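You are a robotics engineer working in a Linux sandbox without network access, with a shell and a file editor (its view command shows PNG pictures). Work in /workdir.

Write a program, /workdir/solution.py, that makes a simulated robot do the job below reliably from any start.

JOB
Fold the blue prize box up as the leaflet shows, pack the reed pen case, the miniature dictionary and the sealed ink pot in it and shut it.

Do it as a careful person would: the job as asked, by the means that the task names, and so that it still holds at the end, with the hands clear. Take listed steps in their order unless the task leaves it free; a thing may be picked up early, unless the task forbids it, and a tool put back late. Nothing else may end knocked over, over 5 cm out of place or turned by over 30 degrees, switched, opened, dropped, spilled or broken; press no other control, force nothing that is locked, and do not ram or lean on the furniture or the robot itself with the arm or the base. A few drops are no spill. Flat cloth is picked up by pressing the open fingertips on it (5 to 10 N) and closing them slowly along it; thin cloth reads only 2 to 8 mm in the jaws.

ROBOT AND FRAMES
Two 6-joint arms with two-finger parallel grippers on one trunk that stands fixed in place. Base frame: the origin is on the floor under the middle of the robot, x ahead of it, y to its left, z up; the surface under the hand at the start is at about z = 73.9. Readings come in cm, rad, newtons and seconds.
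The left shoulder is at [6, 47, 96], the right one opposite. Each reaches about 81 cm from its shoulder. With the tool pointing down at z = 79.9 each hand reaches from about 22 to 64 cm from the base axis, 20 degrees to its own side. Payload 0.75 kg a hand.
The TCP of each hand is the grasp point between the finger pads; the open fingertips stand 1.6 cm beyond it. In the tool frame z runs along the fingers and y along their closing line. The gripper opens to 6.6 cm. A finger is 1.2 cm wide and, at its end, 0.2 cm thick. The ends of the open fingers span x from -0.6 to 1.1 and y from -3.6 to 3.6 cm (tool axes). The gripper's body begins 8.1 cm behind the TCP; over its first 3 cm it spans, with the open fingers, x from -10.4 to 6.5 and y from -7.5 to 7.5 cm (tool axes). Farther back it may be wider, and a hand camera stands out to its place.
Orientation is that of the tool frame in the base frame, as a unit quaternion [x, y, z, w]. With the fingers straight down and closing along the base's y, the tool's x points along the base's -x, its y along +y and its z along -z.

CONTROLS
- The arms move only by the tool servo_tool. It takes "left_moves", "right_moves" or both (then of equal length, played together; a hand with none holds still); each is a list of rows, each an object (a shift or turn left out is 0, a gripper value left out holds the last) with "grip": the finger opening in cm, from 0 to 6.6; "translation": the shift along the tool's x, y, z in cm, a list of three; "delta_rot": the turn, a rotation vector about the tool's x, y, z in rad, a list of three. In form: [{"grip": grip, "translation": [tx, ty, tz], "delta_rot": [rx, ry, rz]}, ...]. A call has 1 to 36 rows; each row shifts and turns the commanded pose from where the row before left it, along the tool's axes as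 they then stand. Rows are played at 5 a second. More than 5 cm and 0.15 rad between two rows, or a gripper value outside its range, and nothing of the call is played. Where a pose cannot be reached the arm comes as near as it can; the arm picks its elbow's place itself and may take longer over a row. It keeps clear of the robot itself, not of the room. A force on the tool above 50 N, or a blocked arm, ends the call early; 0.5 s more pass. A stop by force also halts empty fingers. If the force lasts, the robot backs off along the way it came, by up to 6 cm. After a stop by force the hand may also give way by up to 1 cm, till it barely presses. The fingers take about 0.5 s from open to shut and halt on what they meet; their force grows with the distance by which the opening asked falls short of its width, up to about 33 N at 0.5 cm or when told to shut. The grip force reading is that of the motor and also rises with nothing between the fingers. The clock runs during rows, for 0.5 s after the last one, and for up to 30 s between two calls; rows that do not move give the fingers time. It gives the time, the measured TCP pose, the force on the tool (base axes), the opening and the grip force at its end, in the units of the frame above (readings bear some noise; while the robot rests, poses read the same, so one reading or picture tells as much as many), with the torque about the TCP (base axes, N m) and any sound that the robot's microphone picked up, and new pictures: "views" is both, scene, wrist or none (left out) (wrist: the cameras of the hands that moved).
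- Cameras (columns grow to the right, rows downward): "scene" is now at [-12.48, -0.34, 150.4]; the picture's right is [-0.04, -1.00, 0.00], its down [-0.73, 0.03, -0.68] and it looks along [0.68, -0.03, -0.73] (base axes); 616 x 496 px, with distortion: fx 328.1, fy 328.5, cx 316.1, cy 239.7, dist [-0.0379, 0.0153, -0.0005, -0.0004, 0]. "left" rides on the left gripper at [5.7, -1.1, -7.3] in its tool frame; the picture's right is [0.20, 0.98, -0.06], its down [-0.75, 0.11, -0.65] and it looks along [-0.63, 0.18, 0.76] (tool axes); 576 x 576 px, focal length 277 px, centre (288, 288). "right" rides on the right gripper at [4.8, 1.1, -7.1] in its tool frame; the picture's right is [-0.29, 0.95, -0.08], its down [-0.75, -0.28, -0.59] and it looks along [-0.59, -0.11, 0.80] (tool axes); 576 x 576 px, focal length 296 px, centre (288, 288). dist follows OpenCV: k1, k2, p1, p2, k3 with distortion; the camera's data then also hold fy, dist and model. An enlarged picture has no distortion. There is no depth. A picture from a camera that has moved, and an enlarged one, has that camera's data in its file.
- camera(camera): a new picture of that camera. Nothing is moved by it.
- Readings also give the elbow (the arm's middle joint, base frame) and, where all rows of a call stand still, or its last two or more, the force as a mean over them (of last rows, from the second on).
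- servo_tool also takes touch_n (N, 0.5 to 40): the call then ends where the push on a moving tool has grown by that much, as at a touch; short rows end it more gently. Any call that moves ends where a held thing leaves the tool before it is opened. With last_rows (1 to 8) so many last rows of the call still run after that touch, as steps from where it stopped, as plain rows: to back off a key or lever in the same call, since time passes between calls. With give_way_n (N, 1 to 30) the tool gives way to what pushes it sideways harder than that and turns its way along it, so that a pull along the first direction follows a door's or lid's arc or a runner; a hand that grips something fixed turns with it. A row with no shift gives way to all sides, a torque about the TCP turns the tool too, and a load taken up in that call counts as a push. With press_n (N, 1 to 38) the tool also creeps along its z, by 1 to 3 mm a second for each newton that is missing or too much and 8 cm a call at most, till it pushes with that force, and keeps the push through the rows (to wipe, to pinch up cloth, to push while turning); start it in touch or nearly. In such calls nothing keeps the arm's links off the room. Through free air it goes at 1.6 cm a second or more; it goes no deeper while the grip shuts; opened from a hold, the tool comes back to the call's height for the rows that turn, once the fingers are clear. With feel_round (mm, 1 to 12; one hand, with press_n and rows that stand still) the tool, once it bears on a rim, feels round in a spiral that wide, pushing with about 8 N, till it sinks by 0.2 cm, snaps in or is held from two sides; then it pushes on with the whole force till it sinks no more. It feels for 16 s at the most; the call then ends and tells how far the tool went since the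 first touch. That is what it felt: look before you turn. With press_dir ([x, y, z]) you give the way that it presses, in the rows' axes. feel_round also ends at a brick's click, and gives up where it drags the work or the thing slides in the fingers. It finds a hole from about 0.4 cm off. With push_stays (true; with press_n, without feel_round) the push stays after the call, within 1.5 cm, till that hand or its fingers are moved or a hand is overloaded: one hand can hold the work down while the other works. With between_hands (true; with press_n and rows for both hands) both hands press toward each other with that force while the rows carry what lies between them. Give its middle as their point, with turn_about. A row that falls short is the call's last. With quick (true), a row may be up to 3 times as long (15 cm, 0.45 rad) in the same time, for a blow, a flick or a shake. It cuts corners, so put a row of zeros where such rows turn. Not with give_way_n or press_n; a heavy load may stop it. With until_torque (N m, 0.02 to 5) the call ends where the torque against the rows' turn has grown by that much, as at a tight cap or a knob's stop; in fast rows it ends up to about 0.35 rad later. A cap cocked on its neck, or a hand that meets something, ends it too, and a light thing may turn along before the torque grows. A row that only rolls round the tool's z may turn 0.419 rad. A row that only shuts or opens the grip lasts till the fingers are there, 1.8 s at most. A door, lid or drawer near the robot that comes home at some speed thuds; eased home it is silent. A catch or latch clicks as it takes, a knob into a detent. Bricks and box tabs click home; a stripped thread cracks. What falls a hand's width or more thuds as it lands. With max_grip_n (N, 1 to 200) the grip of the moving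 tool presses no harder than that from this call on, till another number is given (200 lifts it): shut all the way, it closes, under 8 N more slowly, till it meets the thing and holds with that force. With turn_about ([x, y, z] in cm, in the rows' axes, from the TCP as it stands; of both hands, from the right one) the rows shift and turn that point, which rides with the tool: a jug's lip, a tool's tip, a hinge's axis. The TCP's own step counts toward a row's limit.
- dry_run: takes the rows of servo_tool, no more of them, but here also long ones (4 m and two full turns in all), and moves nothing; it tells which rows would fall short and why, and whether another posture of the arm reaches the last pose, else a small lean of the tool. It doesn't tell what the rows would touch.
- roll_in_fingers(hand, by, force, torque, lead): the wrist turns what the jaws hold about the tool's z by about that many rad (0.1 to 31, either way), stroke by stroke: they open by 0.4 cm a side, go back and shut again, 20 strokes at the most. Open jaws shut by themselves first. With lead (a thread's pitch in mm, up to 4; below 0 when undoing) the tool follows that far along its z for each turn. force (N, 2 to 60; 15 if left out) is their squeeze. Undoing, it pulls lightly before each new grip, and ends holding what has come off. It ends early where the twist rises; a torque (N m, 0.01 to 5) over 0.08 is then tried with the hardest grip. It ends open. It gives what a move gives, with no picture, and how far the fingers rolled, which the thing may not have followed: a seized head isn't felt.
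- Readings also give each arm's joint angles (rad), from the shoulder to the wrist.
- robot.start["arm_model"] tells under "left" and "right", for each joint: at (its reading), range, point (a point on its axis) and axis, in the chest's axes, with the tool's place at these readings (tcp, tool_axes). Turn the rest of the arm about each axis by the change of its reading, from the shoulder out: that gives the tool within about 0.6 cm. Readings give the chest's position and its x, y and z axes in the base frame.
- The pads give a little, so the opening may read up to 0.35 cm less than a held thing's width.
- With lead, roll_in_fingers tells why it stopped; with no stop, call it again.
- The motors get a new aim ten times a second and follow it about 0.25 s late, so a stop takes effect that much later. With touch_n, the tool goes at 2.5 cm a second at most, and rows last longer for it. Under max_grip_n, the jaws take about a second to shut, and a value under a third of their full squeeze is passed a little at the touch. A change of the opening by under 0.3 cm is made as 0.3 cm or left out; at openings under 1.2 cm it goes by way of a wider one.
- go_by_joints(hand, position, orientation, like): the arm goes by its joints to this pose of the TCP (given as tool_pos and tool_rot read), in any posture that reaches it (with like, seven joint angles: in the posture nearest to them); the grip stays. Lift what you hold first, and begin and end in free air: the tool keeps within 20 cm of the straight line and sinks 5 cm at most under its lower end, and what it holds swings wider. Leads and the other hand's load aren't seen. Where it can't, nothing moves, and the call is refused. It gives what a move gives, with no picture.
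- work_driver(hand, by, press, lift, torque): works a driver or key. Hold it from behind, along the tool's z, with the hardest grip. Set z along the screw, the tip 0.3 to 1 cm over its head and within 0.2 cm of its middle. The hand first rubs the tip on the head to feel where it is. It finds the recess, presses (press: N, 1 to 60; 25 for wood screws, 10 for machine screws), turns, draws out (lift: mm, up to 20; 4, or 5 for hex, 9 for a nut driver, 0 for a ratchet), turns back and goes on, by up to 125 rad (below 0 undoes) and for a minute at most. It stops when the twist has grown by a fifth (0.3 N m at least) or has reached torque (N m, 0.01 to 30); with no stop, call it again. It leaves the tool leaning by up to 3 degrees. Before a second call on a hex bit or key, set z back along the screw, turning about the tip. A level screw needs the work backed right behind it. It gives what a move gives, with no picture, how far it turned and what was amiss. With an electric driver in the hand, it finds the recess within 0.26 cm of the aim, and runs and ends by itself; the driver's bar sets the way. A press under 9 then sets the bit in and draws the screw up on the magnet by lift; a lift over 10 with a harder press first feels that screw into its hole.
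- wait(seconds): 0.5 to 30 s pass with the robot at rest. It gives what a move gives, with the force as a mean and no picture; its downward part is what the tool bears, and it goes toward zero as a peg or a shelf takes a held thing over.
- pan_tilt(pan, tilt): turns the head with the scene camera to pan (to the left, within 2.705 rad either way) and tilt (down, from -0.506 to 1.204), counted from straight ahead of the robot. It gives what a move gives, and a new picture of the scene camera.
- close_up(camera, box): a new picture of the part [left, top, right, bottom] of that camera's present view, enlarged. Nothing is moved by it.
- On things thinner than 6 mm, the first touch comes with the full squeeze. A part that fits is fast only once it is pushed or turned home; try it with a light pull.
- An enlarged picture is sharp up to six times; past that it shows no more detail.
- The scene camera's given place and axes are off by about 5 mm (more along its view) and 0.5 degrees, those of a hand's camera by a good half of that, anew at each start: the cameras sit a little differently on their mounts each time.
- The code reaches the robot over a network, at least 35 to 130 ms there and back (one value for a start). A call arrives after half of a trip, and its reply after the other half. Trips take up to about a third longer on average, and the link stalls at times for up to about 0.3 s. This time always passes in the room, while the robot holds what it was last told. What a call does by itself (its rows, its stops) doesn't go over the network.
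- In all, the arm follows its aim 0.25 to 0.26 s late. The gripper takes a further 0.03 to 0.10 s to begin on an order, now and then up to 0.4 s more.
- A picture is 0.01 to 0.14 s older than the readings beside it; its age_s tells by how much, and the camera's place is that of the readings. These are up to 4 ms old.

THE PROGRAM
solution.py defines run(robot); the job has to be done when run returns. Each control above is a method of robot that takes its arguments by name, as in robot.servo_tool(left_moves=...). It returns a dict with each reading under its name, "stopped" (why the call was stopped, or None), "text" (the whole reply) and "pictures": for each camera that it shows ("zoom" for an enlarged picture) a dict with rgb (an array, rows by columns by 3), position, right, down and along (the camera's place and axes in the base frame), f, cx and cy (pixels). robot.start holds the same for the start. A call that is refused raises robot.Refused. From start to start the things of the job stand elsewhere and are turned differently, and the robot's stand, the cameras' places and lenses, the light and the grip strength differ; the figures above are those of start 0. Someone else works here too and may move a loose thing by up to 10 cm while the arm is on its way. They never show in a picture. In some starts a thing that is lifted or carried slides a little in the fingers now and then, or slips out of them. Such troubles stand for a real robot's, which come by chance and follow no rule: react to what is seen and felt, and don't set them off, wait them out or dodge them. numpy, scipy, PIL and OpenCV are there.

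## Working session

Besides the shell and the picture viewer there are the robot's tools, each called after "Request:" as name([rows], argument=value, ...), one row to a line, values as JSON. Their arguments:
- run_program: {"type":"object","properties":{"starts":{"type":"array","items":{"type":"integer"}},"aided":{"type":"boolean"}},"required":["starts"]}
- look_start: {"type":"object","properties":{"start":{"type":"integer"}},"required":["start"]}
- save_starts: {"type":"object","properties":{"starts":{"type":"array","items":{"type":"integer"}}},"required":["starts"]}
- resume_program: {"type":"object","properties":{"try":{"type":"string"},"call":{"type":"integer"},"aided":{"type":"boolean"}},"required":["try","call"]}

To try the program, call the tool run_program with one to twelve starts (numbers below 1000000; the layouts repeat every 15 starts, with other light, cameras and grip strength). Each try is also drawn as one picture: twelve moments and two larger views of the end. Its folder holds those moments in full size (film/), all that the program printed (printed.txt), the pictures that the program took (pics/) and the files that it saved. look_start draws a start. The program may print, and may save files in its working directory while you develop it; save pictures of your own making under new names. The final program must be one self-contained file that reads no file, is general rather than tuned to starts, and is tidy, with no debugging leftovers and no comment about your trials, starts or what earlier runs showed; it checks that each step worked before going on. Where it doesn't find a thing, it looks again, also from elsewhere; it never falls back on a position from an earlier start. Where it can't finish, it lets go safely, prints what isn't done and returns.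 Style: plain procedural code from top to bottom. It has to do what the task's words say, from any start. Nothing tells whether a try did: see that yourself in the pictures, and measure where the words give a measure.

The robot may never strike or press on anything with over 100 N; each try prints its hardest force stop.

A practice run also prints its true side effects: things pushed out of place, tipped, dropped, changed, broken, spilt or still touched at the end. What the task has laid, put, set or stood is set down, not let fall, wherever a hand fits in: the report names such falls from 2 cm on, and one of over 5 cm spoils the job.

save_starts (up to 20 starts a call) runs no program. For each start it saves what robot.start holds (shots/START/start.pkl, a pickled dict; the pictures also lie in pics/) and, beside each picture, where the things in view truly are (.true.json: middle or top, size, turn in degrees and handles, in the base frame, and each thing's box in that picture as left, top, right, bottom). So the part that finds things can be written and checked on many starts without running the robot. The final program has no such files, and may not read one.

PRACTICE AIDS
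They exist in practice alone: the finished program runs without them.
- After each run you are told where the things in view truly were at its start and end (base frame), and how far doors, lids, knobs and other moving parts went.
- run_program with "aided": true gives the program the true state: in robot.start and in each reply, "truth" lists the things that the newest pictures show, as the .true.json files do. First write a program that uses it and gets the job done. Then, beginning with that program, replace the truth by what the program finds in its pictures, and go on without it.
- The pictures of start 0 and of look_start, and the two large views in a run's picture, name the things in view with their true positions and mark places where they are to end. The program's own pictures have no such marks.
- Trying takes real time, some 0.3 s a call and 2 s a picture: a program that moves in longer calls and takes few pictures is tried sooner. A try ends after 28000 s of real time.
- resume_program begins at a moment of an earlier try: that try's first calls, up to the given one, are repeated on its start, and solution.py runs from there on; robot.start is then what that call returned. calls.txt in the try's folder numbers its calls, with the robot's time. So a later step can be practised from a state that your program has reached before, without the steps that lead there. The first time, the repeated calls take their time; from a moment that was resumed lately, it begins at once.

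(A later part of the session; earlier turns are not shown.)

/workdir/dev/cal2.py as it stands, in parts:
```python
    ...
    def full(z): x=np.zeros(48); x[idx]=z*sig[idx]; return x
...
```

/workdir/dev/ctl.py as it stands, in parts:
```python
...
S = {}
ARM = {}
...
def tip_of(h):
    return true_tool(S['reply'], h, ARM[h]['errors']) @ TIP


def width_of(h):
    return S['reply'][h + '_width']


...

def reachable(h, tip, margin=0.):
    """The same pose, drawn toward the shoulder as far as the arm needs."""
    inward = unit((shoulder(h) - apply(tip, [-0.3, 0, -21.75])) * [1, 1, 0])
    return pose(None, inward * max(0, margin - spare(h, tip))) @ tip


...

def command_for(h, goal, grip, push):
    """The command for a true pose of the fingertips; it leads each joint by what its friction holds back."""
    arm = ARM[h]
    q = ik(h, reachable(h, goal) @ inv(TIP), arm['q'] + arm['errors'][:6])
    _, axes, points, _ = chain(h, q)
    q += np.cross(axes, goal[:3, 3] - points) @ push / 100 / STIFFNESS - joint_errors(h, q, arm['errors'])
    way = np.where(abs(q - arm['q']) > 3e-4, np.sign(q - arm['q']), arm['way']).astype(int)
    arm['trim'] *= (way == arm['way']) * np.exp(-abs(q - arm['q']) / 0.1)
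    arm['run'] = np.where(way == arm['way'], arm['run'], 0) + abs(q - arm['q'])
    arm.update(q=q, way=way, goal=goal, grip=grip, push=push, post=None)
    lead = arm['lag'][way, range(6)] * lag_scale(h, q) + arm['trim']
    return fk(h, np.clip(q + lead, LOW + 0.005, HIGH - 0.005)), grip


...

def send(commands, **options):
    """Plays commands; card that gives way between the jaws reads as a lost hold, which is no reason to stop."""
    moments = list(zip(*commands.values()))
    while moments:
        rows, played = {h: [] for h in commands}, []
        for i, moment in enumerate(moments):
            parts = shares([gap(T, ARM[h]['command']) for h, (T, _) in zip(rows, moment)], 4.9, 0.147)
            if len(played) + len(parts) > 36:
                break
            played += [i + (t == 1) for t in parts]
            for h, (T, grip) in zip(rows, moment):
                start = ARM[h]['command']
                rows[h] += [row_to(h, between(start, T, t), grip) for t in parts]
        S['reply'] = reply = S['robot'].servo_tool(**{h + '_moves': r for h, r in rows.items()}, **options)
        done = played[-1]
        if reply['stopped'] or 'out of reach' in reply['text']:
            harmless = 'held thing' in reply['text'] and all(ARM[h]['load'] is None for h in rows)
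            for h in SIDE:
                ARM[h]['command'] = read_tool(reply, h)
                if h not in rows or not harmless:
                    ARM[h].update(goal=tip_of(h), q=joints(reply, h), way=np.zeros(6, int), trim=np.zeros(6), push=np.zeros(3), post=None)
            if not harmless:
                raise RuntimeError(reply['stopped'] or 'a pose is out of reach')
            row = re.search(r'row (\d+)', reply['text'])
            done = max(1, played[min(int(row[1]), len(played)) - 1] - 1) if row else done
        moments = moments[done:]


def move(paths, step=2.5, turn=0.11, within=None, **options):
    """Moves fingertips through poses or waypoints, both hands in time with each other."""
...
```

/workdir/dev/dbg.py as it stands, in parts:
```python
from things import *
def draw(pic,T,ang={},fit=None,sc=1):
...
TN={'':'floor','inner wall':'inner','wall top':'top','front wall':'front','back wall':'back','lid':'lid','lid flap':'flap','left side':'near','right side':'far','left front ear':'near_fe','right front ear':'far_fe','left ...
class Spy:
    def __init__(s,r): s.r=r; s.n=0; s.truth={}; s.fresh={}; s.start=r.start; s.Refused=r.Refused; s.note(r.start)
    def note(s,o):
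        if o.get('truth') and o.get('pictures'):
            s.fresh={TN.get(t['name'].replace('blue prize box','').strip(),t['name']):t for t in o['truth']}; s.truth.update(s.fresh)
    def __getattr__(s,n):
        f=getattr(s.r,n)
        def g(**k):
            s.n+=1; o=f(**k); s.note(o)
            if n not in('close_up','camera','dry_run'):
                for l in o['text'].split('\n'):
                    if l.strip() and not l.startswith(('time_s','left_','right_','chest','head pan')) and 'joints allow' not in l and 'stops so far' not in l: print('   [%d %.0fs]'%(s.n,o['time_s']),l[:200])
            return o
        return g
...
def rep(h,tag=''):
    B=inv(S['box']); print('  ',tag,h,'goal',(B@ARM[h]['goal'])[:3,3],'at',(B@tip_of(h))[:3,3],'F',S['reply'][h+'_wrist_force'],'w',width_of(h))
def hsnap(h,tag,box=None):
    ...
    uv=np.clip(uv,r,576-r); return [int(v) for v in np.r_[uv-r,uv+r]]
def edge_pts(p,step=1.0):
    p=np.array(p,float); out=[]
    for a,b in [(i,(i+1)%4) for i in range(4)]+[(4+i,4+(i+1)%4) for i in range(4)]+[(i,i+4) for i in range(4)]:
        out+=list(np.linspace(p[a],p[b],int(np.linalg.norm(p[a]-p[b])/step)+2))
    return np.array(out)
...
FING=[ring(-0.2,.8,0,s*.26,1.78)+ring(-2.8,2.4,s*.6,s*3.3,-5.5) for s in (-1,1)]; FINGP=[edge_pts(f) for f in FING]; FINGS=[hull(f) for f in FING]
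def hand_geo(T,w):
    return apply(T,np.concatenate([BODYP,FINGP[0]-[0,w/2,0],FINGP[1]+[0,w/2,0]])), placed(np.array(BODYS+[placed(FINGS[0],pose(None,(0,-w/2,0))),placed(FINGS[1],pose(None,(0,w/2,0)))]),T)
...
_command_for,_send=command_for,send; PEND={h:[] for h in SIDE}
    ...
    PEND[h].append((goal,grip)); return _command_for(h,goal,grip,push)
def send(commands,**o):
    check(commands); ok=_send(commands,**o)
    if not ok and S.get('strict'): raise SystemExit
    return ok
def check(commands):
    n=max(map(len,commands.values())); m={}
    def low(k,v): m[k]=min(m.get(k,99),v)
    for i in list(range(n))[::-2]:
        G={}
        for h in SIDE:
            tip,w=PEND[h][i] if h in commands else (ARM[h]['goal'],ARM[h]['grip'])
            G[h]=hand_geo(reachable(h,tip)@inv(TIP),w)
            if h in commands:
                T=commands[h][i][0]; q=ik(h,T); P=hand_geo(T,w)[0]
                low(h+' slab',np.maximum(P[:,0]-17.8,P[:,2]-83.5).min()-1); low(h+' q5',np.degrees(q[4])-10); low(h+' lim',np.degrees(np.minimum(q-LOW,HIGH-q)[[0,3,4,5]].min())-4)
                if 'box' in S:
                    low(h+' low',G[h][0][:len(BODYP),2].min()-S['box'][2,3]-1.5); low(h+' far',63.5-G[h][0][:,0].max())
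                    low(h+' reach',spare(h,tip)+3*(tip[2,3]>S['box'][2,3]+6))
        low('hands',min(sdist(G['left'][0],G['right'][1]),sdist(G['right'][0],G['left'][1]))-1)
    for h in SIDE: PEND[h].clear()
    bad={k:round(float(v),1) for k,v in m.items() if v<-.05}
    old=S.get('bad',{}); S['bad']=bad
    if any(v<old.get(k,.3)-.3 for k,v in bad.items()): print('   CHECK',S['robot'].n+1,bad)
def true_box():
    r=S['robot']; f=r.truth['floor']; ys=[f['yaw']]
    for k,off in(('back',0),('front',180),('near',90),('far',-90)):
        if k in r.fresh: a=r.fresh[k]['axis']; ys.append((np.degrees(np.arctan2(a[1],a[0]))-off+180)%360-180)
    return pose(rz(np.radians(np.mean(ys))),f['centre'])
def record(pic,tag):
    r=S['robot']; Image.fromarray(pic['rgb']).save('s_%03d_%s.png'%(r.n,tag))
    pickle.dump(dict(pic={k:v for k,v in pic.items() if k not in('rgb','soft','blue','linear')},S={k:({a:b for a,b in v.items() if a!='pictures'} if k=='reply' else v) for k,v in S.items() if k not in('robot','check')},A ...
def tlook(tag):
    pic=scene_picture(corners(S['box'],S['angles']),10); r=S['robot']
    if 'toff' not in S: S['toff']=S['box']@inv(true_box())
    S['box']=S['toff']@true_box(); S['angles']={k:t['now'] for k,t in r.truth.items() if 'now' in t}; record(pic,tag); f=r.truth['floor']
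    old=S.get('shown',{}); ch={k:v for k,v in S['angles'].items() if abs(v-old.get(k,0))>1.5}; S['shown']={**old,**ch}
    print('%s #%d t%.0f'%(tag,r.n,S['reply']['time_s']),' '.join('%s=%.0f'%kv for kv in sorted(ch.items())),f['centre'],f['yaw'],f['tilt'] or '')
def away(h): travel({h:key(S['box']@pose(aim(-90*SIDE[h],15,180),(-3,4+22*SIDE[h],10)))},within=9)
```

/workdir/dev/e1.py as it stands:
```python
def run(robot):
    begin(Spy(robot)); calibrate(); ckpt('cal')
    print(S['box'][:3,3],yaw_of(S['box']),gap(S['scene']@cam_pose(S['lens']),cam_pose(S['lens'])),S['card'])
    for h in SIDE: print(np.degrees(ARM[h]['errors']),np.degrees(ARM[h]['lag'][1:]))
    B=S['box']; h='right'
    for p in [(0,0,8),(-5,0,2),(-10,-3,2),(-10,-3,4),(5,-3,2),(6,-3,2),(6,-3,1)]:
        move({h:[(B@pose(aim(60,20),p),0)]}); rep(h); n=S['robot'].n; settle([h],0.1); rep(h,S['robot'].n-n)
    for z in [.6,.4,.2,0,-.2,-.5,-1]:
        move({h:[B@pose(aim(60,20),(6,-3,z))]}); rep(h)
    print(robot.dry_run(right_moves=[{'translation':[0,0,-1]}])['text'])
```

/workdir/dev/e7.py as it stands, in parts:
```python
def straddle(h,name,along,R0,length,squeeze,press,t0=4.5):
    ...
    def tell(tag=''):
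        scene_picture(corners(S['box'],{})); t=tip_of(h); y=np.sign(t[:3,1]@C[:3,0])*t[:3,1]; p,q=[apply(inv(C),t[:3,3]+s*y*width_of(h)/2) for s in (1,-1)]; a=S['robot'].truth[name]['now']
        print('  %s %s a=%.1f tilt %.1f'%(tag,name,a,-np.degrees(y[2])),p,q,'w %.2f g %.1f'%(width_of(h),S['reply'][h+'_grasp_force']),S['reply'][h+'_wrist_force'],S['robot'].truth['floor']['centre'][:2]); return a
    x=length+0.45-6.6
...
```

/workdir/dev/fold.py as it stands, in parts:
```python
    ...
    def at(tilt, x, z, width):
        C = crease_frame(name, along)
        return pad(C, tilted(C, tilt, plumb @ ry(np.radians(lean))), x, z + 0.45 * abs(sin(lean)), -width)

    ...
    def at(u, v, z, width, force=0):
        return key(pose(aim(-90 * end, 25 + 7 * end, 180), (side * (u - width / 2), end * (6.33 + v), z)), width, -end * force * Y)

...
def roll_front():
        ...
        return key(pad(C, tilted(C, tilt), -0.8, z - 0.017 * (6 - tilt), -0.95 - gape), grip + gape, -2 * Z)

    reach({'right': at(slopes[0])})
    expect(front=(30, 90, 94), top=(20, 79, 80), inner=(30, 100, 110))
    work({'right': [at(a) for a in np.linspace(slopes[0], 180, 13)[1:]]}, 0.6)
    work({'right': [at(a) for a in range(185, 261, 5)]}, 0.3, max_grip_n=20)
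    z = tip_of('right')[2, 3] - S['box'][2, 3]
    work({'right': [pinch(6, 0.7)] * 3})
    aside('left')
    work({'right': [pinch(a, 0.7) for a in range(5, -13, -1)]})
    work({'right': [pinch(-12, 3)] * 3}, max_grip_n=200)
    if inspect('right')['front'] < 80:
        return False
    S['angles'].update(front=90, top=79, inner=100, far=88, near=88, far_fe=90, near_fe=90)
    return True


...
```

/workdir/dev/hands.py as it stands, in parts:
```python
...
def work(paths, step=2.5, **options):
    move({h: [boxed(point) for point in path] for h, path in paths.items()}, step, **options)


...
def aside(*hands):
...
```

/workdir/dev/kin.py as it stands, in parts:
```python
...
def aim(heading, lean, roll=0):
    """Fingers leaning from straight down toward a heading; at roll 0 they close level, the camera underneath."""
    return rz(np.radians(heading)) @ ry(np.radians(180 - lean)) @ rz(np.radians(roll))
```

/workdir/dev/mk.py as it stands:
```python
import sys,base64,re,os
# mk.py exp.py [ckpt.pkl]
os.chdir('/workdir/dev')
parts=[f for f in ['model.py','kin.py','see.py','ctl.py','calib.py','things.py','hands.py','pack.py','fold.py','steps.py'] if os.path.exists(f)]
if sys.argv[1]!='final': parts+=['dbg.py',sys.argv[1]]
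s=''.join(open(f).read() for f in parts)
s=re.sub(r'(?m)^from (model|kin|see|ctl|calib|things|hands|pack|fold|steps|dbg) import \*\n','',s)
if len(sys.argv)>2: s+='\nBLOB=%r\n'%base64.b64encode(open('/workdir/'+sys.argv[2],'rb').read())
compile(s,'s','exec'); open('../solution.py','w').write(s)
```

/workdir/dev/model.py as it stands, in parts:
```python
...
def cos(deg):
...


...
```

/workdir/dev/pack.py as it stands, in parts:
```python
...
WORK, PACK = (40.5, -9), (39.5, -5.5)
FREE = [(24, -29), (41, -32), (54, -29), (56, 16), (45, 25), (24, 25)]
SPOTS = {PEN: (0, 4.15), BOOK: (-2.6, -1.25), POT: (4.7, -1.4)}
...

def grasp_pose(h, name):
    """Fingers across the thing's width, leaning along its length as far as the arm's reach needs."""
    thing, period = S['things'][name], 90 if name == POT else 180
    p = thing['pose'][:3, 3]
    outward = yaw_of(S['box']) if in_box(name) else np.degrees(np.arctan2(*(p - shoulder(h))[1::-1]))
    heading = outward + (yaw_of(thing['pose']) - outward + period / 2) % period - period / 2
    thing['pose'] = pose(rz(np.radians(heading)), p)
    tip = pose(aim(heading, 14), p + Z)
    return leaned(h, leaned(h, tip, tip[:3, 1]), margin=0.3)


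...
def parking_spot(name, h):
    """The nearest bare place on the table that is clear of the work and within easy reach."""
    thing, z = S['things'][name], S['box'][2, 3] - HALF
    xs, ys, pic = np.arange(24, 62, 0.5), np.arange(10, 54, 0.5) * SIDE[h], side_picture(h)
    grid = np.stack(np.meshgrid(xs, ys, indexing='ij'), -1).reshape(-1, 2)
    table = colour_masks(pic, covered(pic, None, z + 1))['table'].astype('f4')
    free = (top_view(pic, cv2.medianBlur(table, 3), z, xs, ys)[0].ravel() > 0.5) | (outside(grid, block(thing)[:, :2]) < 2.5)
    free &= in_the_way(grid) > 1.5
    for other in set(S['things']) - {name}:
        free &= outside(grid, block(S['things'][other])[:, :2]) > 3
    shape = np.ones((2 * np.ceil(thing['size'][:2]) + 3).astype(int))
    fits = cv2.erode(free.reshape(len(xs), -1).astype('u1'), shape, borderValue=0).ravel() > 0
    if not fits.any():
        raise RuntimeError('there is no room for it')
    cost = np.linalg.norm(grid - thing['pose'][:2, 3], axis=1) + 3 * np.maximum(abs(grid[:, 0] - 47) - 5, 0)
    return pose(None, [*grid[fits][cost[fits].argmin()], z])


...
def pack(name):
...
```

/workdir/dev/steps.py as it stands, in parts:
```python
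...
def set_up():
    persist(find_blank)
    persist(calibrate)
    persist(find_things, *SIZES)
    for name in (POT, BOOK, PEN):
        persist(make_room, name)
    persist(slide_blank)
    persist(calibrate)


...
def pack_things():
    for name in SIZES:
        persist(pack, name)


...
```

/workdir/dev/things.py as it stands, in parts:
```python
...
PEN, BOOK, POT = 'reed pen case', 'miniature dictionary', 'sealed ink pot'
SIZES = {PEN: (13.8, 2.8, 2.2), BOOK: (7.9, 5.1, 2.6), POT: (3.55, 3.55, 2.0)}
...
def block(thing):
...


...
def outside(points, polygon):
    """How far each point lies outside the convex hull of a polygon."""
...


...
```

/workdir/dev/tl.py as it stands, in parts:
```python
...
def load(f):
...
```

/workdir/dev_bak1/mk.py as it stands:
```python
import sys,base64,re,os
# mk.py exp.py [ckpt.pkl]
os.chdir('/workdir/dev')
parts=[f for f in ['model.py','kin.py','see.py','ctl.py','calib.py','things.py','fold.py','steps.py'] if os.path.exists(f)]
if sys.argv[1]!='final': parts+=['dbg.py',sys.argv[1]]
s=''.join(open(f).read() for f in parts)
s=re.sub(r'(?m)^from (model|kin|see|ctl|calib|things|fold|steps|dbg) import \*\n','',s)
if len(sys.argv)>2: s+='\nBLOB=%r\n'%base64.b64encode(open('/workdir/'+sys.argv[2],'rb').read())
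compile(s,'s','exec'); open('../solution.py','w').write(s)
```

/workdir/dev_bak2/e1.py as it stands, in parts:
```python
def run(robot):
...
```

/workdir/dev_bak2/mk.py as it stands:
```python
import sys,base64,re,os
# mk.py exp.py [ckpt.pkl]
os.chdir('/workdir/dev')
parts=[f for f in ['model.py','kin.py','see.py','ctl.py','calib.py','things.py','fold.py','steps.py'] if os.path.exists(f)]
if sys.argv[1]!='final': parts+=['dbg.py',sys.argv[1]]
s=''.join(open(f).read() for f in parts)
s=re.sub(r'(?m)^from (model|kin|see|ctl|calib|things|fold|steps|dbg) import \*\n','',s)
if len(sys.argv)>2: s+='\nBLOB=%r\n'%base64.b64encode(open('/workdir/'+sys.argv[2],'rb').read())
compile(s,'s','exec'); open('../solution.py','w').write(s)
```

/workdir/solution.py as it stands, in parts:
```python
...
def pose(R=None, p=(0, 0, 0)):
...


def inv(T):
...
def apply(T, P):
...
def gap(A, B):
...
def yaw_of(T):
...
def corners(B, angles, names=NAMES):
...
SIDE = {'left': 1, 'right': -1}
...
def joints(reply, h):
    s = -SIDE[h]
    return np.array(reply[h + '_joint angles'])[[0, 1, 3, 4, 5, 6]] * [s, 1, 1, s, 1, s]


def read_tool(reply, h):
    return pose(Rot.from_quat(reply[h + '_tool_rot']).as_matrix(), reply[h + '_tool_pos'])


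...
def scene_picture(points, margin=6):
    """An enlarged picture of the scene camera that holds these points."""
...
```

```bash
cd /workdir && python3 - <<'E'
s=open('dev/fold.py').read()
s=s.replace("""    aside('left')
    work({'right': [at(-4.4, 6)]}, 0.3)
""","""    move({'left': [pose(None, S['box'][:3, 1]) @ ARM['left']['goal']]})
    aside('left')
    work({'right': [at(-4.4, 6)]}, 0.3)
    work({'right': [at(-12, 13)]})
""")
open('dev/fold.py','w').write(s)
s=open('dev/ctl.py').read()
s=s.replace("""            harmless = 'held thing' in reply['text'] and all(ARM[h]['load'] is None for h in rows)
            for h in SIDE:
                ARM[h]['command'] = read_tool(reply, h)
""","""            lost = 'held thing' in reply['text']
            harmless = lost and all(ARM[h]['load'] is None for h in rows)
            for h in SIDE:
                ARM[h].update(command=read_tool(reply, h), load=None if lost else ARM[h]['load'])
""")
open('dev/ctl.py','w').write(s)
s=open('dev/dbg.py').read()
a=s[:s.index('class Spy')].replace('from things import','from steps import')
geo=s[s.index('def edge_pts'):s.index('def send(')]
chk=s[s.index('def check('):s.index('def record(')].replace("print('   CHECK'","log('   CHECK'")
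open('dev/dbg.py','w').write(a+'''D=dict(done=0,skip=0,depth=0,stop=999,held=False,t0=time.time())
def log(*a):
    print(*a,file=open('log.txt','a'))
class Spy:
    def __init__(s,r): s.r=r; s.n=0; s.truth={}; s.fresh={}; s.start=r.start; s.Refused=r.Refused; s.note(r.start)
    def note(s,o):
        if o.get('truth') and o.get('pictures'):
            s.fresh={TN.get(t['name'].replace('blue prize box','').strip(),t['name']):t for t in o['truth']}
            for n in SIZES:
                if n in s.fresh and n in s.truth and np.abs(np.subtract(s.fresh[n]['centre'],s.truth[n]['centre'])).max()>.25:
                    t=s.fresh[n]; log('   THING',n.split()[-1],s.truth[n]['centre'],'->',t['centre'],t['yaw'],t.get('tilt'))
            s.truth.update(s.fresh)
    def __getattr__(s,n):
        f=getattr(s.r,n)
        def g(**k):
            s.n+=1; o=f(**k); s.note(o)
            if n not in('close_up','camera','dry_run','pan_tilt'):
                for l in o['text'].split('\\n'):
                    if l.strip() and not l.startswith(('time_s','left_','right_','chest','head pan')) and 'joints allow' not in l and 'stops so far' not in l: log('   [%d %.0fs]'%(s.n,o['time_s']),l[:110])
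            return o
        return g
def ckpt(tag):
    pickle.dump(({k:v for k,v in S.items() if k not in('robot','check')},ARM,S['robot'].n,D['done'],S['robot'].truth),open('ck_%s_%d.pkl'%(tag,S['robot'].n),'wb'))
_begin=begin
def begin(robot):
    if 'BLOB' not in globals(): return _begin(Spy(robot))
    s,a,n,D['skip'],t=pickle.loads(base64.b64decode(BLOB)); S.update(s); ARM.update(a); S['robot']=Spy(robot); S['robot'].n=n; S['robot'].truth=t
_persist=persist
def persist(step,*args):
    top=D['depth']==0
    if top:
        D['done']+=1
        if D['done']<=D['skip']: return
        if D['done']>D['stop']: raise SystemExit
    tag=step.__name__+' '+' '.join(a.split()[-1] for a in args if isinstance(a,str))
    def f(*a):
        n=S['robot'].n
        if top: log('== %d %s #%d t%.0f real %.0f'%(D['done'],tag,n,S['reply']['time_s'],time.time()-D['t0']))
        try: ok=step(*a)
        except RuntimeError as e: log('   ERROR',tag,e); fail(); raise
        if not ok: log('   FAILED',tag); print('failed',tag,S['robot'].n); fail()
        return ok
    f.__name__=step.__name__; D['depth']+=1
    try: _persist(f,*args)
    finally: D['depth']-=1
    if top: ckpt('%02d'%D['done'])
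def fail():
    D['fails']=D.get('fails',0)+1
    if D['fails']>=D.get('maxfail',99): peek('failed'); raise SystemExit
def rep(h,tag=''):
    B=inv(S['box']); log('  ',tag,h,'goal',(B@ARM[h]['goal'])[:3,3],'at',(B@tip_of(h))[:3,3],'push',ARM[h]['push'].round(1),'F',S['reply'][h+'_wrist_force'],'w',width_of(h))
_insist=insist
def insist(h,*a,**k): _insist(h,*a,**k); rep(h,'insist')
'''+geo+'''def send(commands,**o):
    check(commands); _send(commands,**o)
    if D.get('trace') and D['trace'](D['done']):
        for h in commands: rep(h,'#%d'%S['robot'].n)
'''+chk+'''def record(pic,tag):
    r=S['robot']
    pickle.dump(dict(pic={k:v for k,v in pic.items() if k not in('soft','blue','linear','rgb')},png=cv2.imencode('.png',pic['rgb'])[1],S={k:({a:b for a,b in v.items() if a!='pictures'} if k=='reply' else v) for k,v in S.items() if k not in('robot','check')},ARM={h:{k:v for k,v in ARM[h].items() if k!='views'} for h in SIDE},fresh=r.fresh,truth=r.truth),open('s_%03d_%s.pkl'%(r.n,tag),'wb'))
def changes():
    r=S['robot']; A={k:t['now'] for k,t in r.truth.items() if 'now' in t}
    old=D.setdefault('shown',{}); ch={k:v for k,v in A.items() if abs(v-old.get(k,0))>1.5}; old.update(ch)
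    return A,' '.join('%s=%.0f'%kv for kv in sorted(ch.items()))
def peek(tag):
    scene_picture(corners(S['box'],S['angles']),14); r=S['robot']
    if r.truth: f=r.truth['floor']; log('  ',tag,'#%d'%r.n,changes()[1],f['centre'][:2],f['yaw'],f['tilt'] or '')
_wait=wait
def wait(s):
    _wait(s)
    if D['held']: peek('held')
_fit_box=fit_box
def fit_box(pic,*a,**k): D['fit']=f=_fit_box(pic,*a,**k); D['pic']=pic; return f
_look=look
def look(**ranges):
    r=S['robot']; n=r.n; d=_look(**ranges); o='   look #%d%s d%.1f s%.2f (%.1f %.1f %.1f)'%(r.n,'!'*(r.n-n-1),d,D['fit']['share'],*S['box'][:2,3],yaw_of(S['box']))
    if D.get('rec'): record(D['pic'],'look')
    if not r.truth: log(o,' '.join('%s=%.0f'%(k,S['angles'][k]) for k in ranges)); return d
    if D['done']<=8 and d<.3: S['toff']=inv(S['scene'])@S['box']@inv(true_box())
    e=gap(S['box'],S['scene']@S.get('toff',np.eye(4))@true_box()); A,ch=changes()
    bad=' '.join('%s %.0f/%.0f'%(k,v,A.get(k,0)) for k,v in S['angles'].items() if abs(v-A.get(k,0))>(2.5 if k in ranges else 6))
    log(o,ch,'OFF %.1f %.1f %.1f'%(e[0],e[1],np.degrees(e[5])) if np.hypot(*e[:2])>.25 or abs(e[5])>.03 else '','EST '+bad if bad else '')
    return d
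_sightings=sightings
def sightings(pic,name,own=None):
    f=_sightings(pic,name,own); r=S['robot']; o=''
    if D.get('rec'): record(pic,name.split()[-1])
    if f and name in r.truth and 'toff' in S:
        t=r.truth[name]; T=S['scene']@S['toff']; per=90 if name==POT else 180
        o='err %s %.0f'%((f[0]['pose'][:2,3]-apply(T,t['centre'])[:2]).round(1),(yaw_of(f[0]['pose'])-t['yaw']-yaw_of(T)-90*(name==BOOK)+per/2)%per-per/2)
    log('   see #%d'%r.n,own or 'scene',name.split()[-1],[int(t['cost']) for t in f],*([f[0]['pose'][:2,3].round(1),apply(inv(S['box']),f[0]['pose'][:3,3]).round(1),f[0]['size'].round(1)] if f else []),o)
    return f
''')
E
cat > dev/fake.py <<'E'
# dry run of solution.py (mk.py e0.py) against an ideal kinematic robot: CHECK lines in /tmp/fake/log.txt, swept map
import sys,os,numpy as np,pickle,json,glob
os.makedirs('/tmp/fake',exist_ok=True); os.chdir('/tmp/fake'); os.system('rm -f *.pkl log.txt')
g={}; exec(compile(open('/workdir/solution.py').read(),'solution.py','exec'),g); S,ARM=g['S'],g['ARM']
n=int(sys.argv[1]) if len(sys.argv)>1 else 6
class Fake:
    class Refused(Exception): pass
    start=pickle.load(open('/workdir/shots/%d/start.pkl'%n,'rb')); t=0; start.pop('truth',0)
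    def out(s):
        o=dict(stopped=None,text='',time_s=s.t,pictures={})
        for h,k in g['SIDE'].items():
            a=ARM[h]; q=a['q']; T=g['fk'](h,q); q=q*[-k,1,1,-k,1,-k]
            o.update({h+'_joint angles':list(np.insert(q,2,0)),h+'_tool_pos':list(T[:3,3]),h+'_tool_rot':list(g['Rot'].from_matrix(T[:3,:3]).as_quat()),h+'_width':max(a['grip'],s.w.get(h,0)),h+'_wrist_force':[0,0,0],h+'_grasp_force':0})
        return o
    w={}
    def servo_tool(s,**k):
        s.t+=.6+.2*max(len(v) for n,v in k.items() if n.endswith('moves')); return s.out()
    def wait(s,seconds): s.t+=seconds; return s.out()
t=json.load(open('/workdir/shots/%d/pics/000_scene.true.json'%n)); T={x['name']:x for x in (t if isinstance(t,list) else t['things'])}
P=lambda x,a=0,z=74:g['pose'](g['rz'](np.radians(x['yaw']+a)),[*x['centre'][:2],z])
def find_blank(): S['box']=P(T['blue prize box']); g['rest'](); return True
def calibrate(): g['rest'](); return True
def find_things(*a):
    g['rest']()
    for k in a: S['things'].setdefault(k,dict(pose=P(T[k],90*('dict' in k),73.85),size=np.array(g['SIZES'][k]),cost=0))
    return True
_put=g['put']
def put(name,h,spot,*a):
    g['log']('   PUT',name,S['things'][name]['pose'][:2,3],spot[:2,3],'lean %.0f'%np.degrees(np.arccos(-g['grasp_pose'](h,name)[2,2])))
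    Fake.w[h]=g['SIZES'][name][1]; _put(name,h,spot,*a); Fake.w[h]=0
xs,ys=np.arange(15,70),np.arange(-50,45); H=np.full((len(xs),len(ys)),99.); _c=g['command_for']
def command_for(h,goal,grip,push):
    if 8<g['D']['done']<26:
        p=g['hand_geo'](g['reachable'](h,goal)@g['inv'](g['TIP']),grip)[0]; p=p[p[:,2]<79]
        np.minimum.at(H,(np.clip(p[:,0].round().astype(int)-15,0,54),np.clip(p[:,1].round().astype(int)+50,0,94)),p[:,2]-73.85)
    return _c(h,goal,grip,push)
g.update(find_blank=find_blank,calibrate=calibrate,find_things=find_things,put=put,command_for=command_for,look=lambda **k:0,peek=lambda t:0,insist=lambda *a:0,hand_picture=lambda h:0,
  sightings=lambda p,name,own=None:[S['things'][name]],side_picture=lambda h:0,covered=lambda *a:0,colour_masks=lambda *a:dict(table=np.ones((9,9))),top_view=lambda p,i,z,x,y:(np.ones((len(x),len(y)))*(x[:,None]>31)*(y>-46),0),slid=lambda h,name,T:T)
g['run'](Fake()); print('time',S['reply']['time_s'],'calls',S['robot'].n)
if len(sys.argv)>2:
    print('   '+''.join('%-5d'%y for y in ys[::5]))
    for x,r in list(zip(xs,H))[::-1]:
        if r.min()<9: print(x,''.join('.' if v>5 else str(max(int(v),0)) for v in r))
E
echo "" > dev/e0.py; python3 dev/mk.py e0.py && time python3 dev/fake.py 0 map; grep -B1 -E "CHECK|PUT|ERROR|FAIL" /tmp/fake/log.txt | grep -v '^--' | cut -c1-150
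```

```text
The box is folded, packed and shut.
time 669.7999999999996 calls 205
   -50  -45  -40  -35  -30  -25  -20  -15  -10  -5   0    5    10   15   20   25   30   35   40   
57 ..................................44...4.......................................................
56 ..................................422.33........................44.............................
55 ..................................420103..................43333234.............................
54 ............................4.....430003...............34.41111234.............................
53 ............................3242..430003...........23123444000124443234........................
52 ...........................4320133311013.......433210122344100124433233........................
51 ...........................3211111000024.....42111110112344100023333234........................
50 ...........................321111100002.....22211111012334.210003333223........................
49 ...........................42111..030014...........1011234.410002333223........................
48 ...........................321112.140013........4430011234.100002332223........................
47 ...........................3310111100013....22222110011334.10001122222.........................
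46 ...........................3311111000012....221000000113344100002222224........................
45 ...........................3211111000013.....32111210112344200002222223........................
44 ..............4443334......32111330000123123..4443300112333300000222223........................
43 ..............4443222233444421111201000031.4..342310111112210000022223344333334................
42 ..............4443332111111121110000001041.411100000112130000010021111122223334................
41 ..............444333...0000000000001101041.000001110002142100000000000111233334................
40 ..............444333...0000001000011110021.000001110002142020000010000112333334................
39 ..............4443222111222320100000011021.432100000112132000000000000112333334................
38 ..............4443334......421111420000031.4..4.2310111110100101112211111223334................
37 ..............444..........32111332012012123..4443300112332000032222223..333334................
36 ...........................32111111002023....32111210112332000032222223.....444................
35 ...........................33111111000024...221000000113343000032222224........................
34 ...........................33101111000024...22222110011334410003222222.........................
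33 ...........................321112.440003........44300112343100123332223........................
32 ...........................42111...40003...........10112344122133333223........................
31 ...........................3211111111214....222111110123344100233333223........................
30 ...........................3211111110014.....42111110112343000133333234........................
29 ...........................4320133331003.......433210122343000124433233........................
28 ............................3242..430003...........23123443000124443234........................
27 ............................4.....430003...............34.31111234.............................
26 ..................................420103..................3.334234.............................
25 ..................................422.33........................44.............................
24 ..................................44...4.......................................................
== 6 make_room case #1 t4 real 0
   PUT reed pen case [42.8 24.4] [43. 29.] lean 14
== 11 fold_wall near #29 t84 real 0
   CHECK 34 {'hands': -0.1}
== 26 pack case #150 t505 real 2
   PUT reed pen case [43. 29.] [0.   4.15] lean 14
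== 27 pack dictionary #161 t540 real 2
   PUT miniature dictionary [ 56.5 -37.8] [-2.6  -1.25] lean 14
   CHECK 162 {'right far': -2.8}
   CHECK 163 {'right far': -3.4}
   CHECK 164 {'right far': -4.1}
== 28 pack pot #171 t568 real 2
   PUT sealed ink pot [ 36.2 -35. ] [ 4.7 -1.4] lean 14
real	0m2.964s
user	0m2.893s
sys	0m0.129s
```

```bash
cd /workdir && python3 - <<'E'
s=open('dev/pack.py').read()
s=s.replace("FREE = [(24, -29), (41, -32), (54, -29), (56, 16), (45, 25), (24, 25)]","FREE = [(24, -25), (37, -33), (44, -33), (56, -26), (56, 19), (45, 27), (24, 27)]")
s=s.replace("aim(heading, 14)","aim(heading, np.interp(p[0], [52, 59], [14, 25]))")
open('dev/pack.py','w').write(s)
E
python3 dev/mk.py e0.py; for i in 1 2 3 4 5 6 7 8 9 10 11 12 13 14; do echo "## $i $(python3 dev/fake.py $i | head -3 | cut -c1-80| tr '\n' ' ')"; grep -E "CHECK|PUT|ERROR|FAIL" /tmp/fake/log.txt | grep -v "'hands': -0.1}" | grep -v -E "4.15|-1.25|-1.4\]" | cut -c1-100 | tr -d '\n'; echo; done
```

```text
## 1 The box is folded, packed and shut. time 654.3999999999996 calls 196 
   CHECK 145 {'left far': -0.4}   CHECK 153 {'right far': -2.7}   CHECK 154 {'right far': -3.8}   CHECK 155 {'right far': -5.3}
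## 2 The box is folded, packed and shut. time 692.5999999999999 calls 214 
   PUT sealed ink pot [ 38.2 -31.2] [ 42.  -37.5] lean 14   PUT miniature dictionary [ 58.4 -27.9] [ 52.  -36.5] lean 24   CHECK 11 {'right far': -0.9}   CHECK 12 {'right far': -1.9}   CHECK 13 {'right far': -3.4}
## 3 The box is folded, packed and shut. time 692.3999999999999 calls 214 
   PUT sealed ink pot [ 43.  -34.9] [ 43.  -37.5] lean 14   PUT reed pen case [46.8 25.6] [47. 31.] lean 14   CHECK 171 {'right far': -2.9}   CHECK 172 {'right far': -3.9}   CHECK 173 {'right far': -5.3}
## 4 The box is folded, packed and shut. time 674.1999999999998 calls 205 
   PUT miniature dictionary [ 52.2 -32.3] [ 53. -36.] lean 14   CHECK 7 {'right far': -0.3}   CHECK 152 {'left far': -1.1}   CHECK 153 {'left far': -2.1}   CHECK 154 {'left far': -3.4}
## 5 The box is folded, packed and shut. time 652.3999999999997 calls 196 

## 6 The box is folded, packed and shut. time 672.5999999999998 calls 205 
   PUT sealed ink pot [ 54.5 -25.7] [ 43.5 -42.5] lean 18
## 7 The box is folded, packed and shut. time 675.3999999999997 calls 205 
   PUT reed pen case [47.4 19. ] [47.5 31. ] lean 14   CHECK 164 {'right far': -0.8}
## 8 The box is folded, packed and shut. time 694.9999999999998 calls 214 
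   PUT sealed ink pot [ 54.6 -28.8] [ 52.  -34.5] lean 18   CHECK 3 {'right far': -0.4}   CHECK 4 {'right far': -1.5}   PUT miniature dictionary [ 66.7 -18.4] [ 42.5 -38.5] lean 29   CHECK 11 {'right far': -8.3}   CHECK 12 {'right far': -9.3}   CHECK 13 {'right far': -10.7}   CHECK 16 {'right q5': -1.1, 'right far': -9.6}   CHECK 17 {'right q5': -1.5}   CHECK 20 {'right far': -0.1}
## 9 The box is folded, packed and shut. time 651.7999999999997 calls 196 
   CHECK 143 {'left far': -0.9}   CHECK 144 {'left far': -1.6}   CHECK 145 {'left far': -2.7}   CHECK 153 {'right far': -0.2}   CHECK 154 {'right far': -1.1}   CHECK 155 {'right far': -2.4}   CHECK 165 {'right q5': -0.5}
## 10 The box is folded, packed and shut. time 693.7999999999997 calls 214 
   PUT sealed ink pot [ 34.9 -35.2] [ 42.  -37.5] lean 14   PUT reed pen case [52.  20.1] [52. 31.] lean 14   CHECK 171 {'right far': -3.5}   CHECK 172 {'right far': -4.4}   CHECK 173 {'right far': -5.6}
## 11 The box is folded, packed and shut. time 653.5999999999997 calls 200 
   PUT miniature dictionary [ 52.6 -32.3] [ 52.  -36.5] lean 15   CHECK 7 {'right far': -0.1}   CHECK 66 {'left reach': -0.3}   CHECK 147 {'left far': -0.2}   CHECK 148 {'left far': -1.0}   CHECK 149 {'left far': -2.1}   CHECK 169 {'right q5': -0.2}
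## 12 The box is folded, packed and shut. time 674.7999999999997 calls 205 
   PUT miniature dictionary [ 46.6 -39.7] [ 47.5 -41. ] lean 14   CHECK 152 {'left far': -0.1}   CHECK 153 {'left far': -0.7}   CHECK 154 {'left far': -1.6}
## 13 The box is folded, packed and shut. time 691.5999999999997 calls 214 
   PUT sealed ink pot [ 32.4 -35.3] [ 34. -37.] lean 14   CHECK 4 {'right q5': -2.1}   PUT reed pen case [50.6 20.1] [50.5 31. ] lean 14
## 14 The box is folded, packed and shut. time 703.9999999999999 calls 215 
   PUT sealed ink pot [ 40. -21.] [ 42.  -37.5] lean 14   PUT miniature dictionary [61.3 -4.9] [ 52.  -36.5] lean 40   CHECK 12 {'right far': -0.5}   CHECK 13 {'right far': -2.6}
```

```bash
cd /workdir && python3 - <<'E'
s=open('dev/pack.py').read()
s=s.replace("""    for other in set(S['things']) - {name}:
        free &= outside(grid, block(S['things'][other])[:, :2]) > 3
""","""    low_camera = -grasp_pose(h, name)[2, 2] < cos(30)
    for other in set(S['things']) - {name}:
        points = block(S['things'][other])
        free &= outside(grid, np.r_[points, points + 8 * low_camera * X][:, :2]) > 3
""")
open('dev/pack.py','w').write(s)
s=open('dev/steps.py').read()
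s=s.replace("for name in (POT, BOOK, PEN):","for name in SIZES:")
open('dev/steps.py','w').write(s)
E
echo "D.update(rec=True,held=True,maxfail=3)" > dev/e1.py; python3 dev/mk.py e1.py
```

```text
(no output)
```

Request:
run_program(starts=[0], aided=true)

```text
start 0: the program ran to its end; ended at 593 s after 306 calls; force stops 0; side effects: prize front is still touched; prize inner is still touched; picture: runs/046_start0/film.png
truly, at the start (base frame, cm): blue prize box middle [42.5, -12.3, 74.0], turned 2.0 degrees; reed pen case middle [42.8, 24.4, 75.0], turned -2.0 degrees; blue prize box inside top [42.5, -12.2, 74.2], turned 2.0 degrees; miniature dictionary middle [56.5, -37.8, 75.1], turned -62.0 degrees; sealed ink pot middle [36.2, -35.0, 75.5], turned -133.0 degrees; blue prize box inner wall middle [43.0, -26.1, 74.0], turned to 0.0 degrees (shut 90.0, open 0.0); blue prize box wall top middle [42.9, -23.6, 74.0], turned to -0.0 degrees (shut 90.0, open 0.0); blue prize box left front ear middle [32.0, -21.7, 74.0], turned to -0.0 degrees (shut 90.0, open 0.0); blue prize box front wall middle [42.8, -21.2, 74.0], turned to -0.0 degrees (shut 90.0, open 0.0); blue prize box left lid wing middle [32.1, 4.7, 74.0], turned to 0.0 degrees (shut 90.0, open 0.0); blue prize box lid middle [41.9, 4.8, 74.0], turned to -0.0 degrees (shut 90.0, open 0.0); blue prize box left back ear middle [31.4, -3.9, 74.0], turned to 0.0 degrees (shut 90.0, open 0.0); blue prize box back wall middle [42.2, -3.5, 74.0], turned to -0.0 degrees (shut 90.0, open 0.0); blue prize box left side middle [31.7, -12.7, 74.0], turned to 0.0 degrees (shut 90.0, open 0.0); blue prize box lid flap middle [41.7, 12.6, 74.0], turned to 0.0 degrees (shut 90.0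, open 0.0); blue prize box right front ear middle [53.6, -21.0, 74.0], turned to -0.0 degrees (shut 90.0, open 0.0)
truly, at the end (base frame, cm): blue prize box middle [43.2, -23.7, 80.7], turned -86.0 degrees; reed pen case middle [43.0, 30.3, 75.0], turned 0.0 degrees; blue prize box inside top [43.4, -23.7, 80.8], turned -86.0 degrees; miniature dictionary middle [56.5, -37.8, 75.1], turned -62.0 degrees; sealed ink pot middle [40.7, -38.0, 75.5], turned -180.0 degrees; blue prize box wall top middle [37.6, -25.4, 86.8], turned to 35.2 degrees (shut 90.0, open 0.0); blue prize box inner wall middle [39.3, -25.0, 85.6], turned to 92.3 degrees (shut 90.0, open 0.0); blue prize box front wall middle [37.1, -25.0, 84.4], turned to 80.8 degrees (shut 90.0, open 0.0); blue prize box right front ear middle [38.2, -30.8, 83.2], turned to 88.6 degrees (shut 90.0, open 0.0); blue prize box left front ear middle [37.3, -19.0, 85.6], turned to 88.6 degrees (shut 90.0, open 0.0); blue prize box right side middle [44.5, -32.7, 81.0], turned to 87.3 degrees (shut 90.0, open 0.0); blue prize box left side middle [43.2, -15.5, 84.4], turned to 87.3 degrees (shut 90.0, open 0.0); blue prize box right back ear middle [50.6, -29.5, 79.9], turned to 85.0 degrees (shut 90.0, open 0.0); blue prize box left back ear middle [49.7, -17.1, 82.4], turned to 84.3 degrees (shut 90.0, open 0.0); blue prize box back wall middle [51.7, -22.7, 78.5], turned to 2.3 degrees (shut 90.0, open 0.0); blue prize box lid middle [59.8, -21.7, 77.0], turned to 2.0 degrees (shut 90.0, open 0.0)
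truly, parts that move: blue prize box inner wall turns from 90 (shut) to 0 (open) degrees: 0 at the start, 0 to 124.4 on the way, 92.3 at the end; blue prize box wall top turns from 90 (shut) to 0 (open) degrees: -0 at the start, -0 to 60 on the way, 35.2 at the end; blue prize box left front ear turns from 90 (shut) to 0 (open) degrees: -0 at the start, -27.9 to 148.8 on the way, 88.6 at the end; blue prize box front wall turns from 90 (shut) to 0 (open) degrees: -0 at the start, -0.1 to 92 on the way, 80.8 at the end; blue prize box left lid wing turns from 90 (shut) to 0 (open) degrees: 0 at the start, 0 to 0 on the way, 0 at the end; blue prize box lid turns from 90 (shut) to 0 (open) degrees: -0 at the start, -0.2 to 2 on the way, 2 at the end; blue prize box left back ear turns from 90 (shut) to 0 (open) degrees: 0 at the start, -27.9 to 146.1 on the way, 84.3 at the end; blue prize box back wall turns from 90 (shut) to 0 (open) degrees: -0 at the start, -0.4 to 2.3 on the way, 2.3 at the end
failed start_fold near 137
failed start_fold near 149
```

```bash
cd /workdir; cat $(ls -d runs/* | tail -1)/log.txt | cut -c1-170
```

```text
== 1 find_blank  #0 t0 real 0
== 2 calibrate  #4 t5 real 5
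   look #5 d0.0 s0.87 (42.2 -12.4 1.9)   
   look #32 d0.0 s0.87 (42.2 -12.4 1.9)   
== 3 find_things case dictionary pot #32 t48 real 34
   see #34 scene case [14] [43.4 25.1] [ 1.7 36.8 -0.2] [13.4  2.6  2.2] err [0.2 0.2] -0
   see #34 scene case [] 
   see #35 scene case [12] [43.4 25.1] [ 1.7 36.9 -0.2] [13.7  2.6  2.1] err [0.2 0.2] 0
   see #35 scene dictionary [] 
   see #35 scene dictionary [79] [ 59.5 -38.1] [ 14.9 -27.1  -0.2] [8.  4.9 0.5] err [ 1.7 -1.1] -1
   see #36 scene dictionary [11] [ 57.8 -37.1] [ 13.2 -26.   -0.1] [8.4 5.4 2.4] err [-0. -0.] -1
   see #36 scene pot [] 
   see #36 scene pot [41, 65, 86] [32.4  6.8] [-10.2  19.1  -0.1] [4.6 3.5 2. ] err [-5.1 41.4] 40
   see #37 scene pot [] 
   see #38 scene pot [18] [ 37.2 -34.4] [ -7.2 -22.3  -0.1] [3.8 4.  2.1] err [-0.2  0.2] 0
   see #39 scene pot [] 
== 4 make_room case #39 t48 real 39
   see #40 scene case [12] [43.4 25.1] [ 1.7 36.9 -0.2] [13.7  2.6  2.1] err [0.2 0.2] 0
   see #43 left case [9] [43.2 25.1] [ 1.5 36.8 -0.2] [13.5  2.7  2.1] err [0.1 0.1] -1
   THING case [42.8, 24.4, 75.0] -> [43.0, 30.3, 75.0] 0.0 0
   see #59 scene case [7] [43.4 31. ] [ 1.9 42.7 -0.2] [13.7  2.6  2.1] err [0.1 0.1] -0
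== 5 make_room dictionary #59 t78 real 57
   see #60 scene dictionary [11] [ 57.8 -37.1] [ 13.2 -26.   -0.1] [8.4 5.3 2.4] err [-0. -0.] -1
== 6 make_room pot #60 t78 real 58
   see #61 scene pot [14] [ 37.2 -34.4] [ -7.2 -22.3  -0.1] [3.8 3.9 2.1] err [-0.2  0.2] -1
   see #64 right pot [22] [ 37.2 -34.5] [ -7.3 -22.4  -0.1] [3.7 4.  2.1] err [-0.3  0. ] -2
   THING pot [36.2, -35.0, 75.5] -> [40.7, -38.0, 75.5] -180.0 0
   see #74 scene pot [23] [ 41.7 -37.2] [ -2.9 -25.4  -0.1] [3.8 3.7 2.4] err [-0.3  0.3] 2
== 7 slide_blank  #74 t100 real 72
   look #76 d0.0 s0.90 (43.4 -11.8 2.6)   
   look #78 d0.0 s0.88 (43.4 -11.8 2.6)   
   look #81 d1.1 s0.88 (41.4 -9.4 2.3)   
== 8 calibrate  #81 t114 real 83
   look #83 d0.0 s0.89 (41.4 -9.4 2.3)   
   look #110 d0.0 s0.89 (41.4 -9.4 2.3)   
== 9 start_fold far #110 t161 real 116
   look #112 d0.0 s0.89 (41.3 -9.4 2.3)   
   look #117 d0.0 s0.90 (41.3 -9.4 2.3)   
   look #123 d2.1 s0.90 (39.3 -9.6 0.4) far=18  
== 10 start_fold near #123 t194 real 141
   look #125 d0.0 s0.97 (39.3 -9.6 0.4)   
   look #131 d0.0 s0.95 (39.3 -9.6 0.4)   
   look #137 d2.8 s0.85 (42.0 -9.1 0.2)   
   FAILED start_fold near
== 10 start_fold near #137 t226 real 163
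   look #139 d0.0 s0.91 (42.0 -9.1 0.2)   
   look #143 d0.0 s0.94 (42.0 -9.1 0.2)   
   look #149 d3.1 s0.84 (45.2 -8.6 0.6)   
   FAILED start_fold near
== 10 start_fold near #149 t254 real 183
   look #151 d0.0 s0.90 (45.2 -8.6 0.6)   
   look #154 d0.0 s0.88 (45.2 -8.6 0.6)   
   look #157 d0.4 s0.87 (40.9 -9.1 -0.4)   
   look #159 d0.0 s0.97 (40.9 -9.1 -0.4)   
   look #164 d0.0 s0.93 (40.9 -9.1 -0.4)   
   look #170 d1.7 s0.84 (42.4 -8.3 -0.6)   EST near 16/0
== 11 fold_wall near #170 t300 real 217
   look #171 d0.0 s0.88 (42.4 -8.3 -0.6)   EST near 16/0
   look #173 d0.0 s0.83 (42.4 -8.3 -0.6) near=16  
   look #175 d0.0 s0.83 (42.4 -8.3 -0.6)   
   look #177 d0.3 s0.84 (42.2 -8.1 -0.8)   
   CHECK 180 {'hands': -0.3}
   insist right goal [-2.79 -3.2   1.88] at [-2.64 -3.03  2.16] push [  3.8   1.2 -12.8] F [-1.5, 1.2, 16.9] w 6.59
   held #185 near=146 near_be=-28 near_fe=-28 [41.8, -8.3] 0.0 
   look #188 d0.7 s0.90 (42.6 -7.7 1.0) near=86 near_be=-13  EST near_fe -13/-28
== 12 fold_wall far #188 t330 real 246
   insist right goal [ 2.79 -3.2   1.88] at [ 2.96 -3.22  2.07] push [-4.5  0.5 -4.7] F [11.0, 3.5, 10.1] w 6.59
   held #199 far=142 far_be=-18 far_fe=-18 near_fe=-13 [41.3, -8.4] -1.0 
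   look #202 d0.5 s0.96 (42.2 -7.8 -0.4) far=84 far_be=-6  EST far_fe -6/-18 far_be -10/-6
== 13 fold_ear near_fe #202 t356 real 271
   [209 374s] stopped in row 21 (right hand): the held thing left the tool; the commanded pose is now the measured one
   held #212 near=92 near_fe=149 [41.4, -8.4] -1.0 
   look #215 d0.1 s0.96 (42.3 -7.8 -0.7) near=85 near_fe=88  EST far_fe -6/-18
== 14 fold_ear far_fe #215 t388 real 303
   look #216 d0.0 s0.95 (42.3 -7.8 -0.7)   EST far_fe -6/-18
   look #218 d0.1 s0.94 (42.2 -7.7 -0.6)   EST far_fe -6/-18
   look #220 d0.0 s0.94 (42.2 -7.7 -0.6)   EST far_fe -6/-18
   look #222 d0.3 s0.94 (42.0 -7.5 -0.8)   EST far_fe -6/-18
   held #230 far_fe=150 [41.1, -8.1] -1.0 
   look #233 d0.1 s0.95 (42.0 -7.5 -0.7) far_fe=89  
== 15 fold_ear near_be #233 t425 real 338
   look #235 d0.1 s0.92 (42.0 -7.5 -0.7)   
   look #237 d0.0 s0.91 (42.0 -7.5 -0.7)   
   look #239 d0.0 s0.91 (42.0 -7.5 -0.7)   
   look #241 d0.0 s0.92 (42.0 -7.5 -0.7)   
   held #248 near=88 near_be=144 [41.2, -8.2] -2.0 
   look #251 d0.0 s0.90 (42.1 -7.6 -0.8) near=84 near_be=85  
== 16 fold_ear far_be #251 t465 real 376
   CHECK 255 {'left reach': -0.1}
   held #257 far_be=146 [41.2, -8.2] -2.0 
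   look #260 d0.0 s0.93 (42.1 -7.6 -0.9)   EST far_be 85/146
== 17 raise_front  #260 t494 real 406
   look #262 d0.2 s0.94 (42.0 -7.4 -0.9)   EST far_be 85/146
   look #268 d0.0 s0.94 (42.0 -7.4 -0.9) far_be=85  
   look #274 d2.6 s0.94 (42.8 -4.9 -0.4) inner=15 top=3  EST inner 19/15
   look #275 d0.0 s0.94 (42.8 -4.9 -0.4)   
   look #277 d0.0 s0.95 (42.8 -4.9 -0.4)   
   look #279 d0.0 s0.94 (42.8 -4.9 -0.4)   
   look #281 d0.0 s0.94 (42.8 -4.9 -0.4)   
   held #289 far=82 far_fe=103 front=92 inner=39 near_fe=104 top=21 [42.0, -5.4] -1.0 
   look #292 d0.1 s0.86 (42.8 -4.8 -0.5) far_fe=89 front=52 inner=20 near_fe=88 top=10  EST top 6/10 inner 24/20
== 18 roll_front  #292 t560 real 462
   ERROR roll_front  the box is not to be made out
   failed #306 back=2 far=87 front=81 inner=92 lid=2 near=87 top=35 [43.2, -23.7] -86.0 18
```

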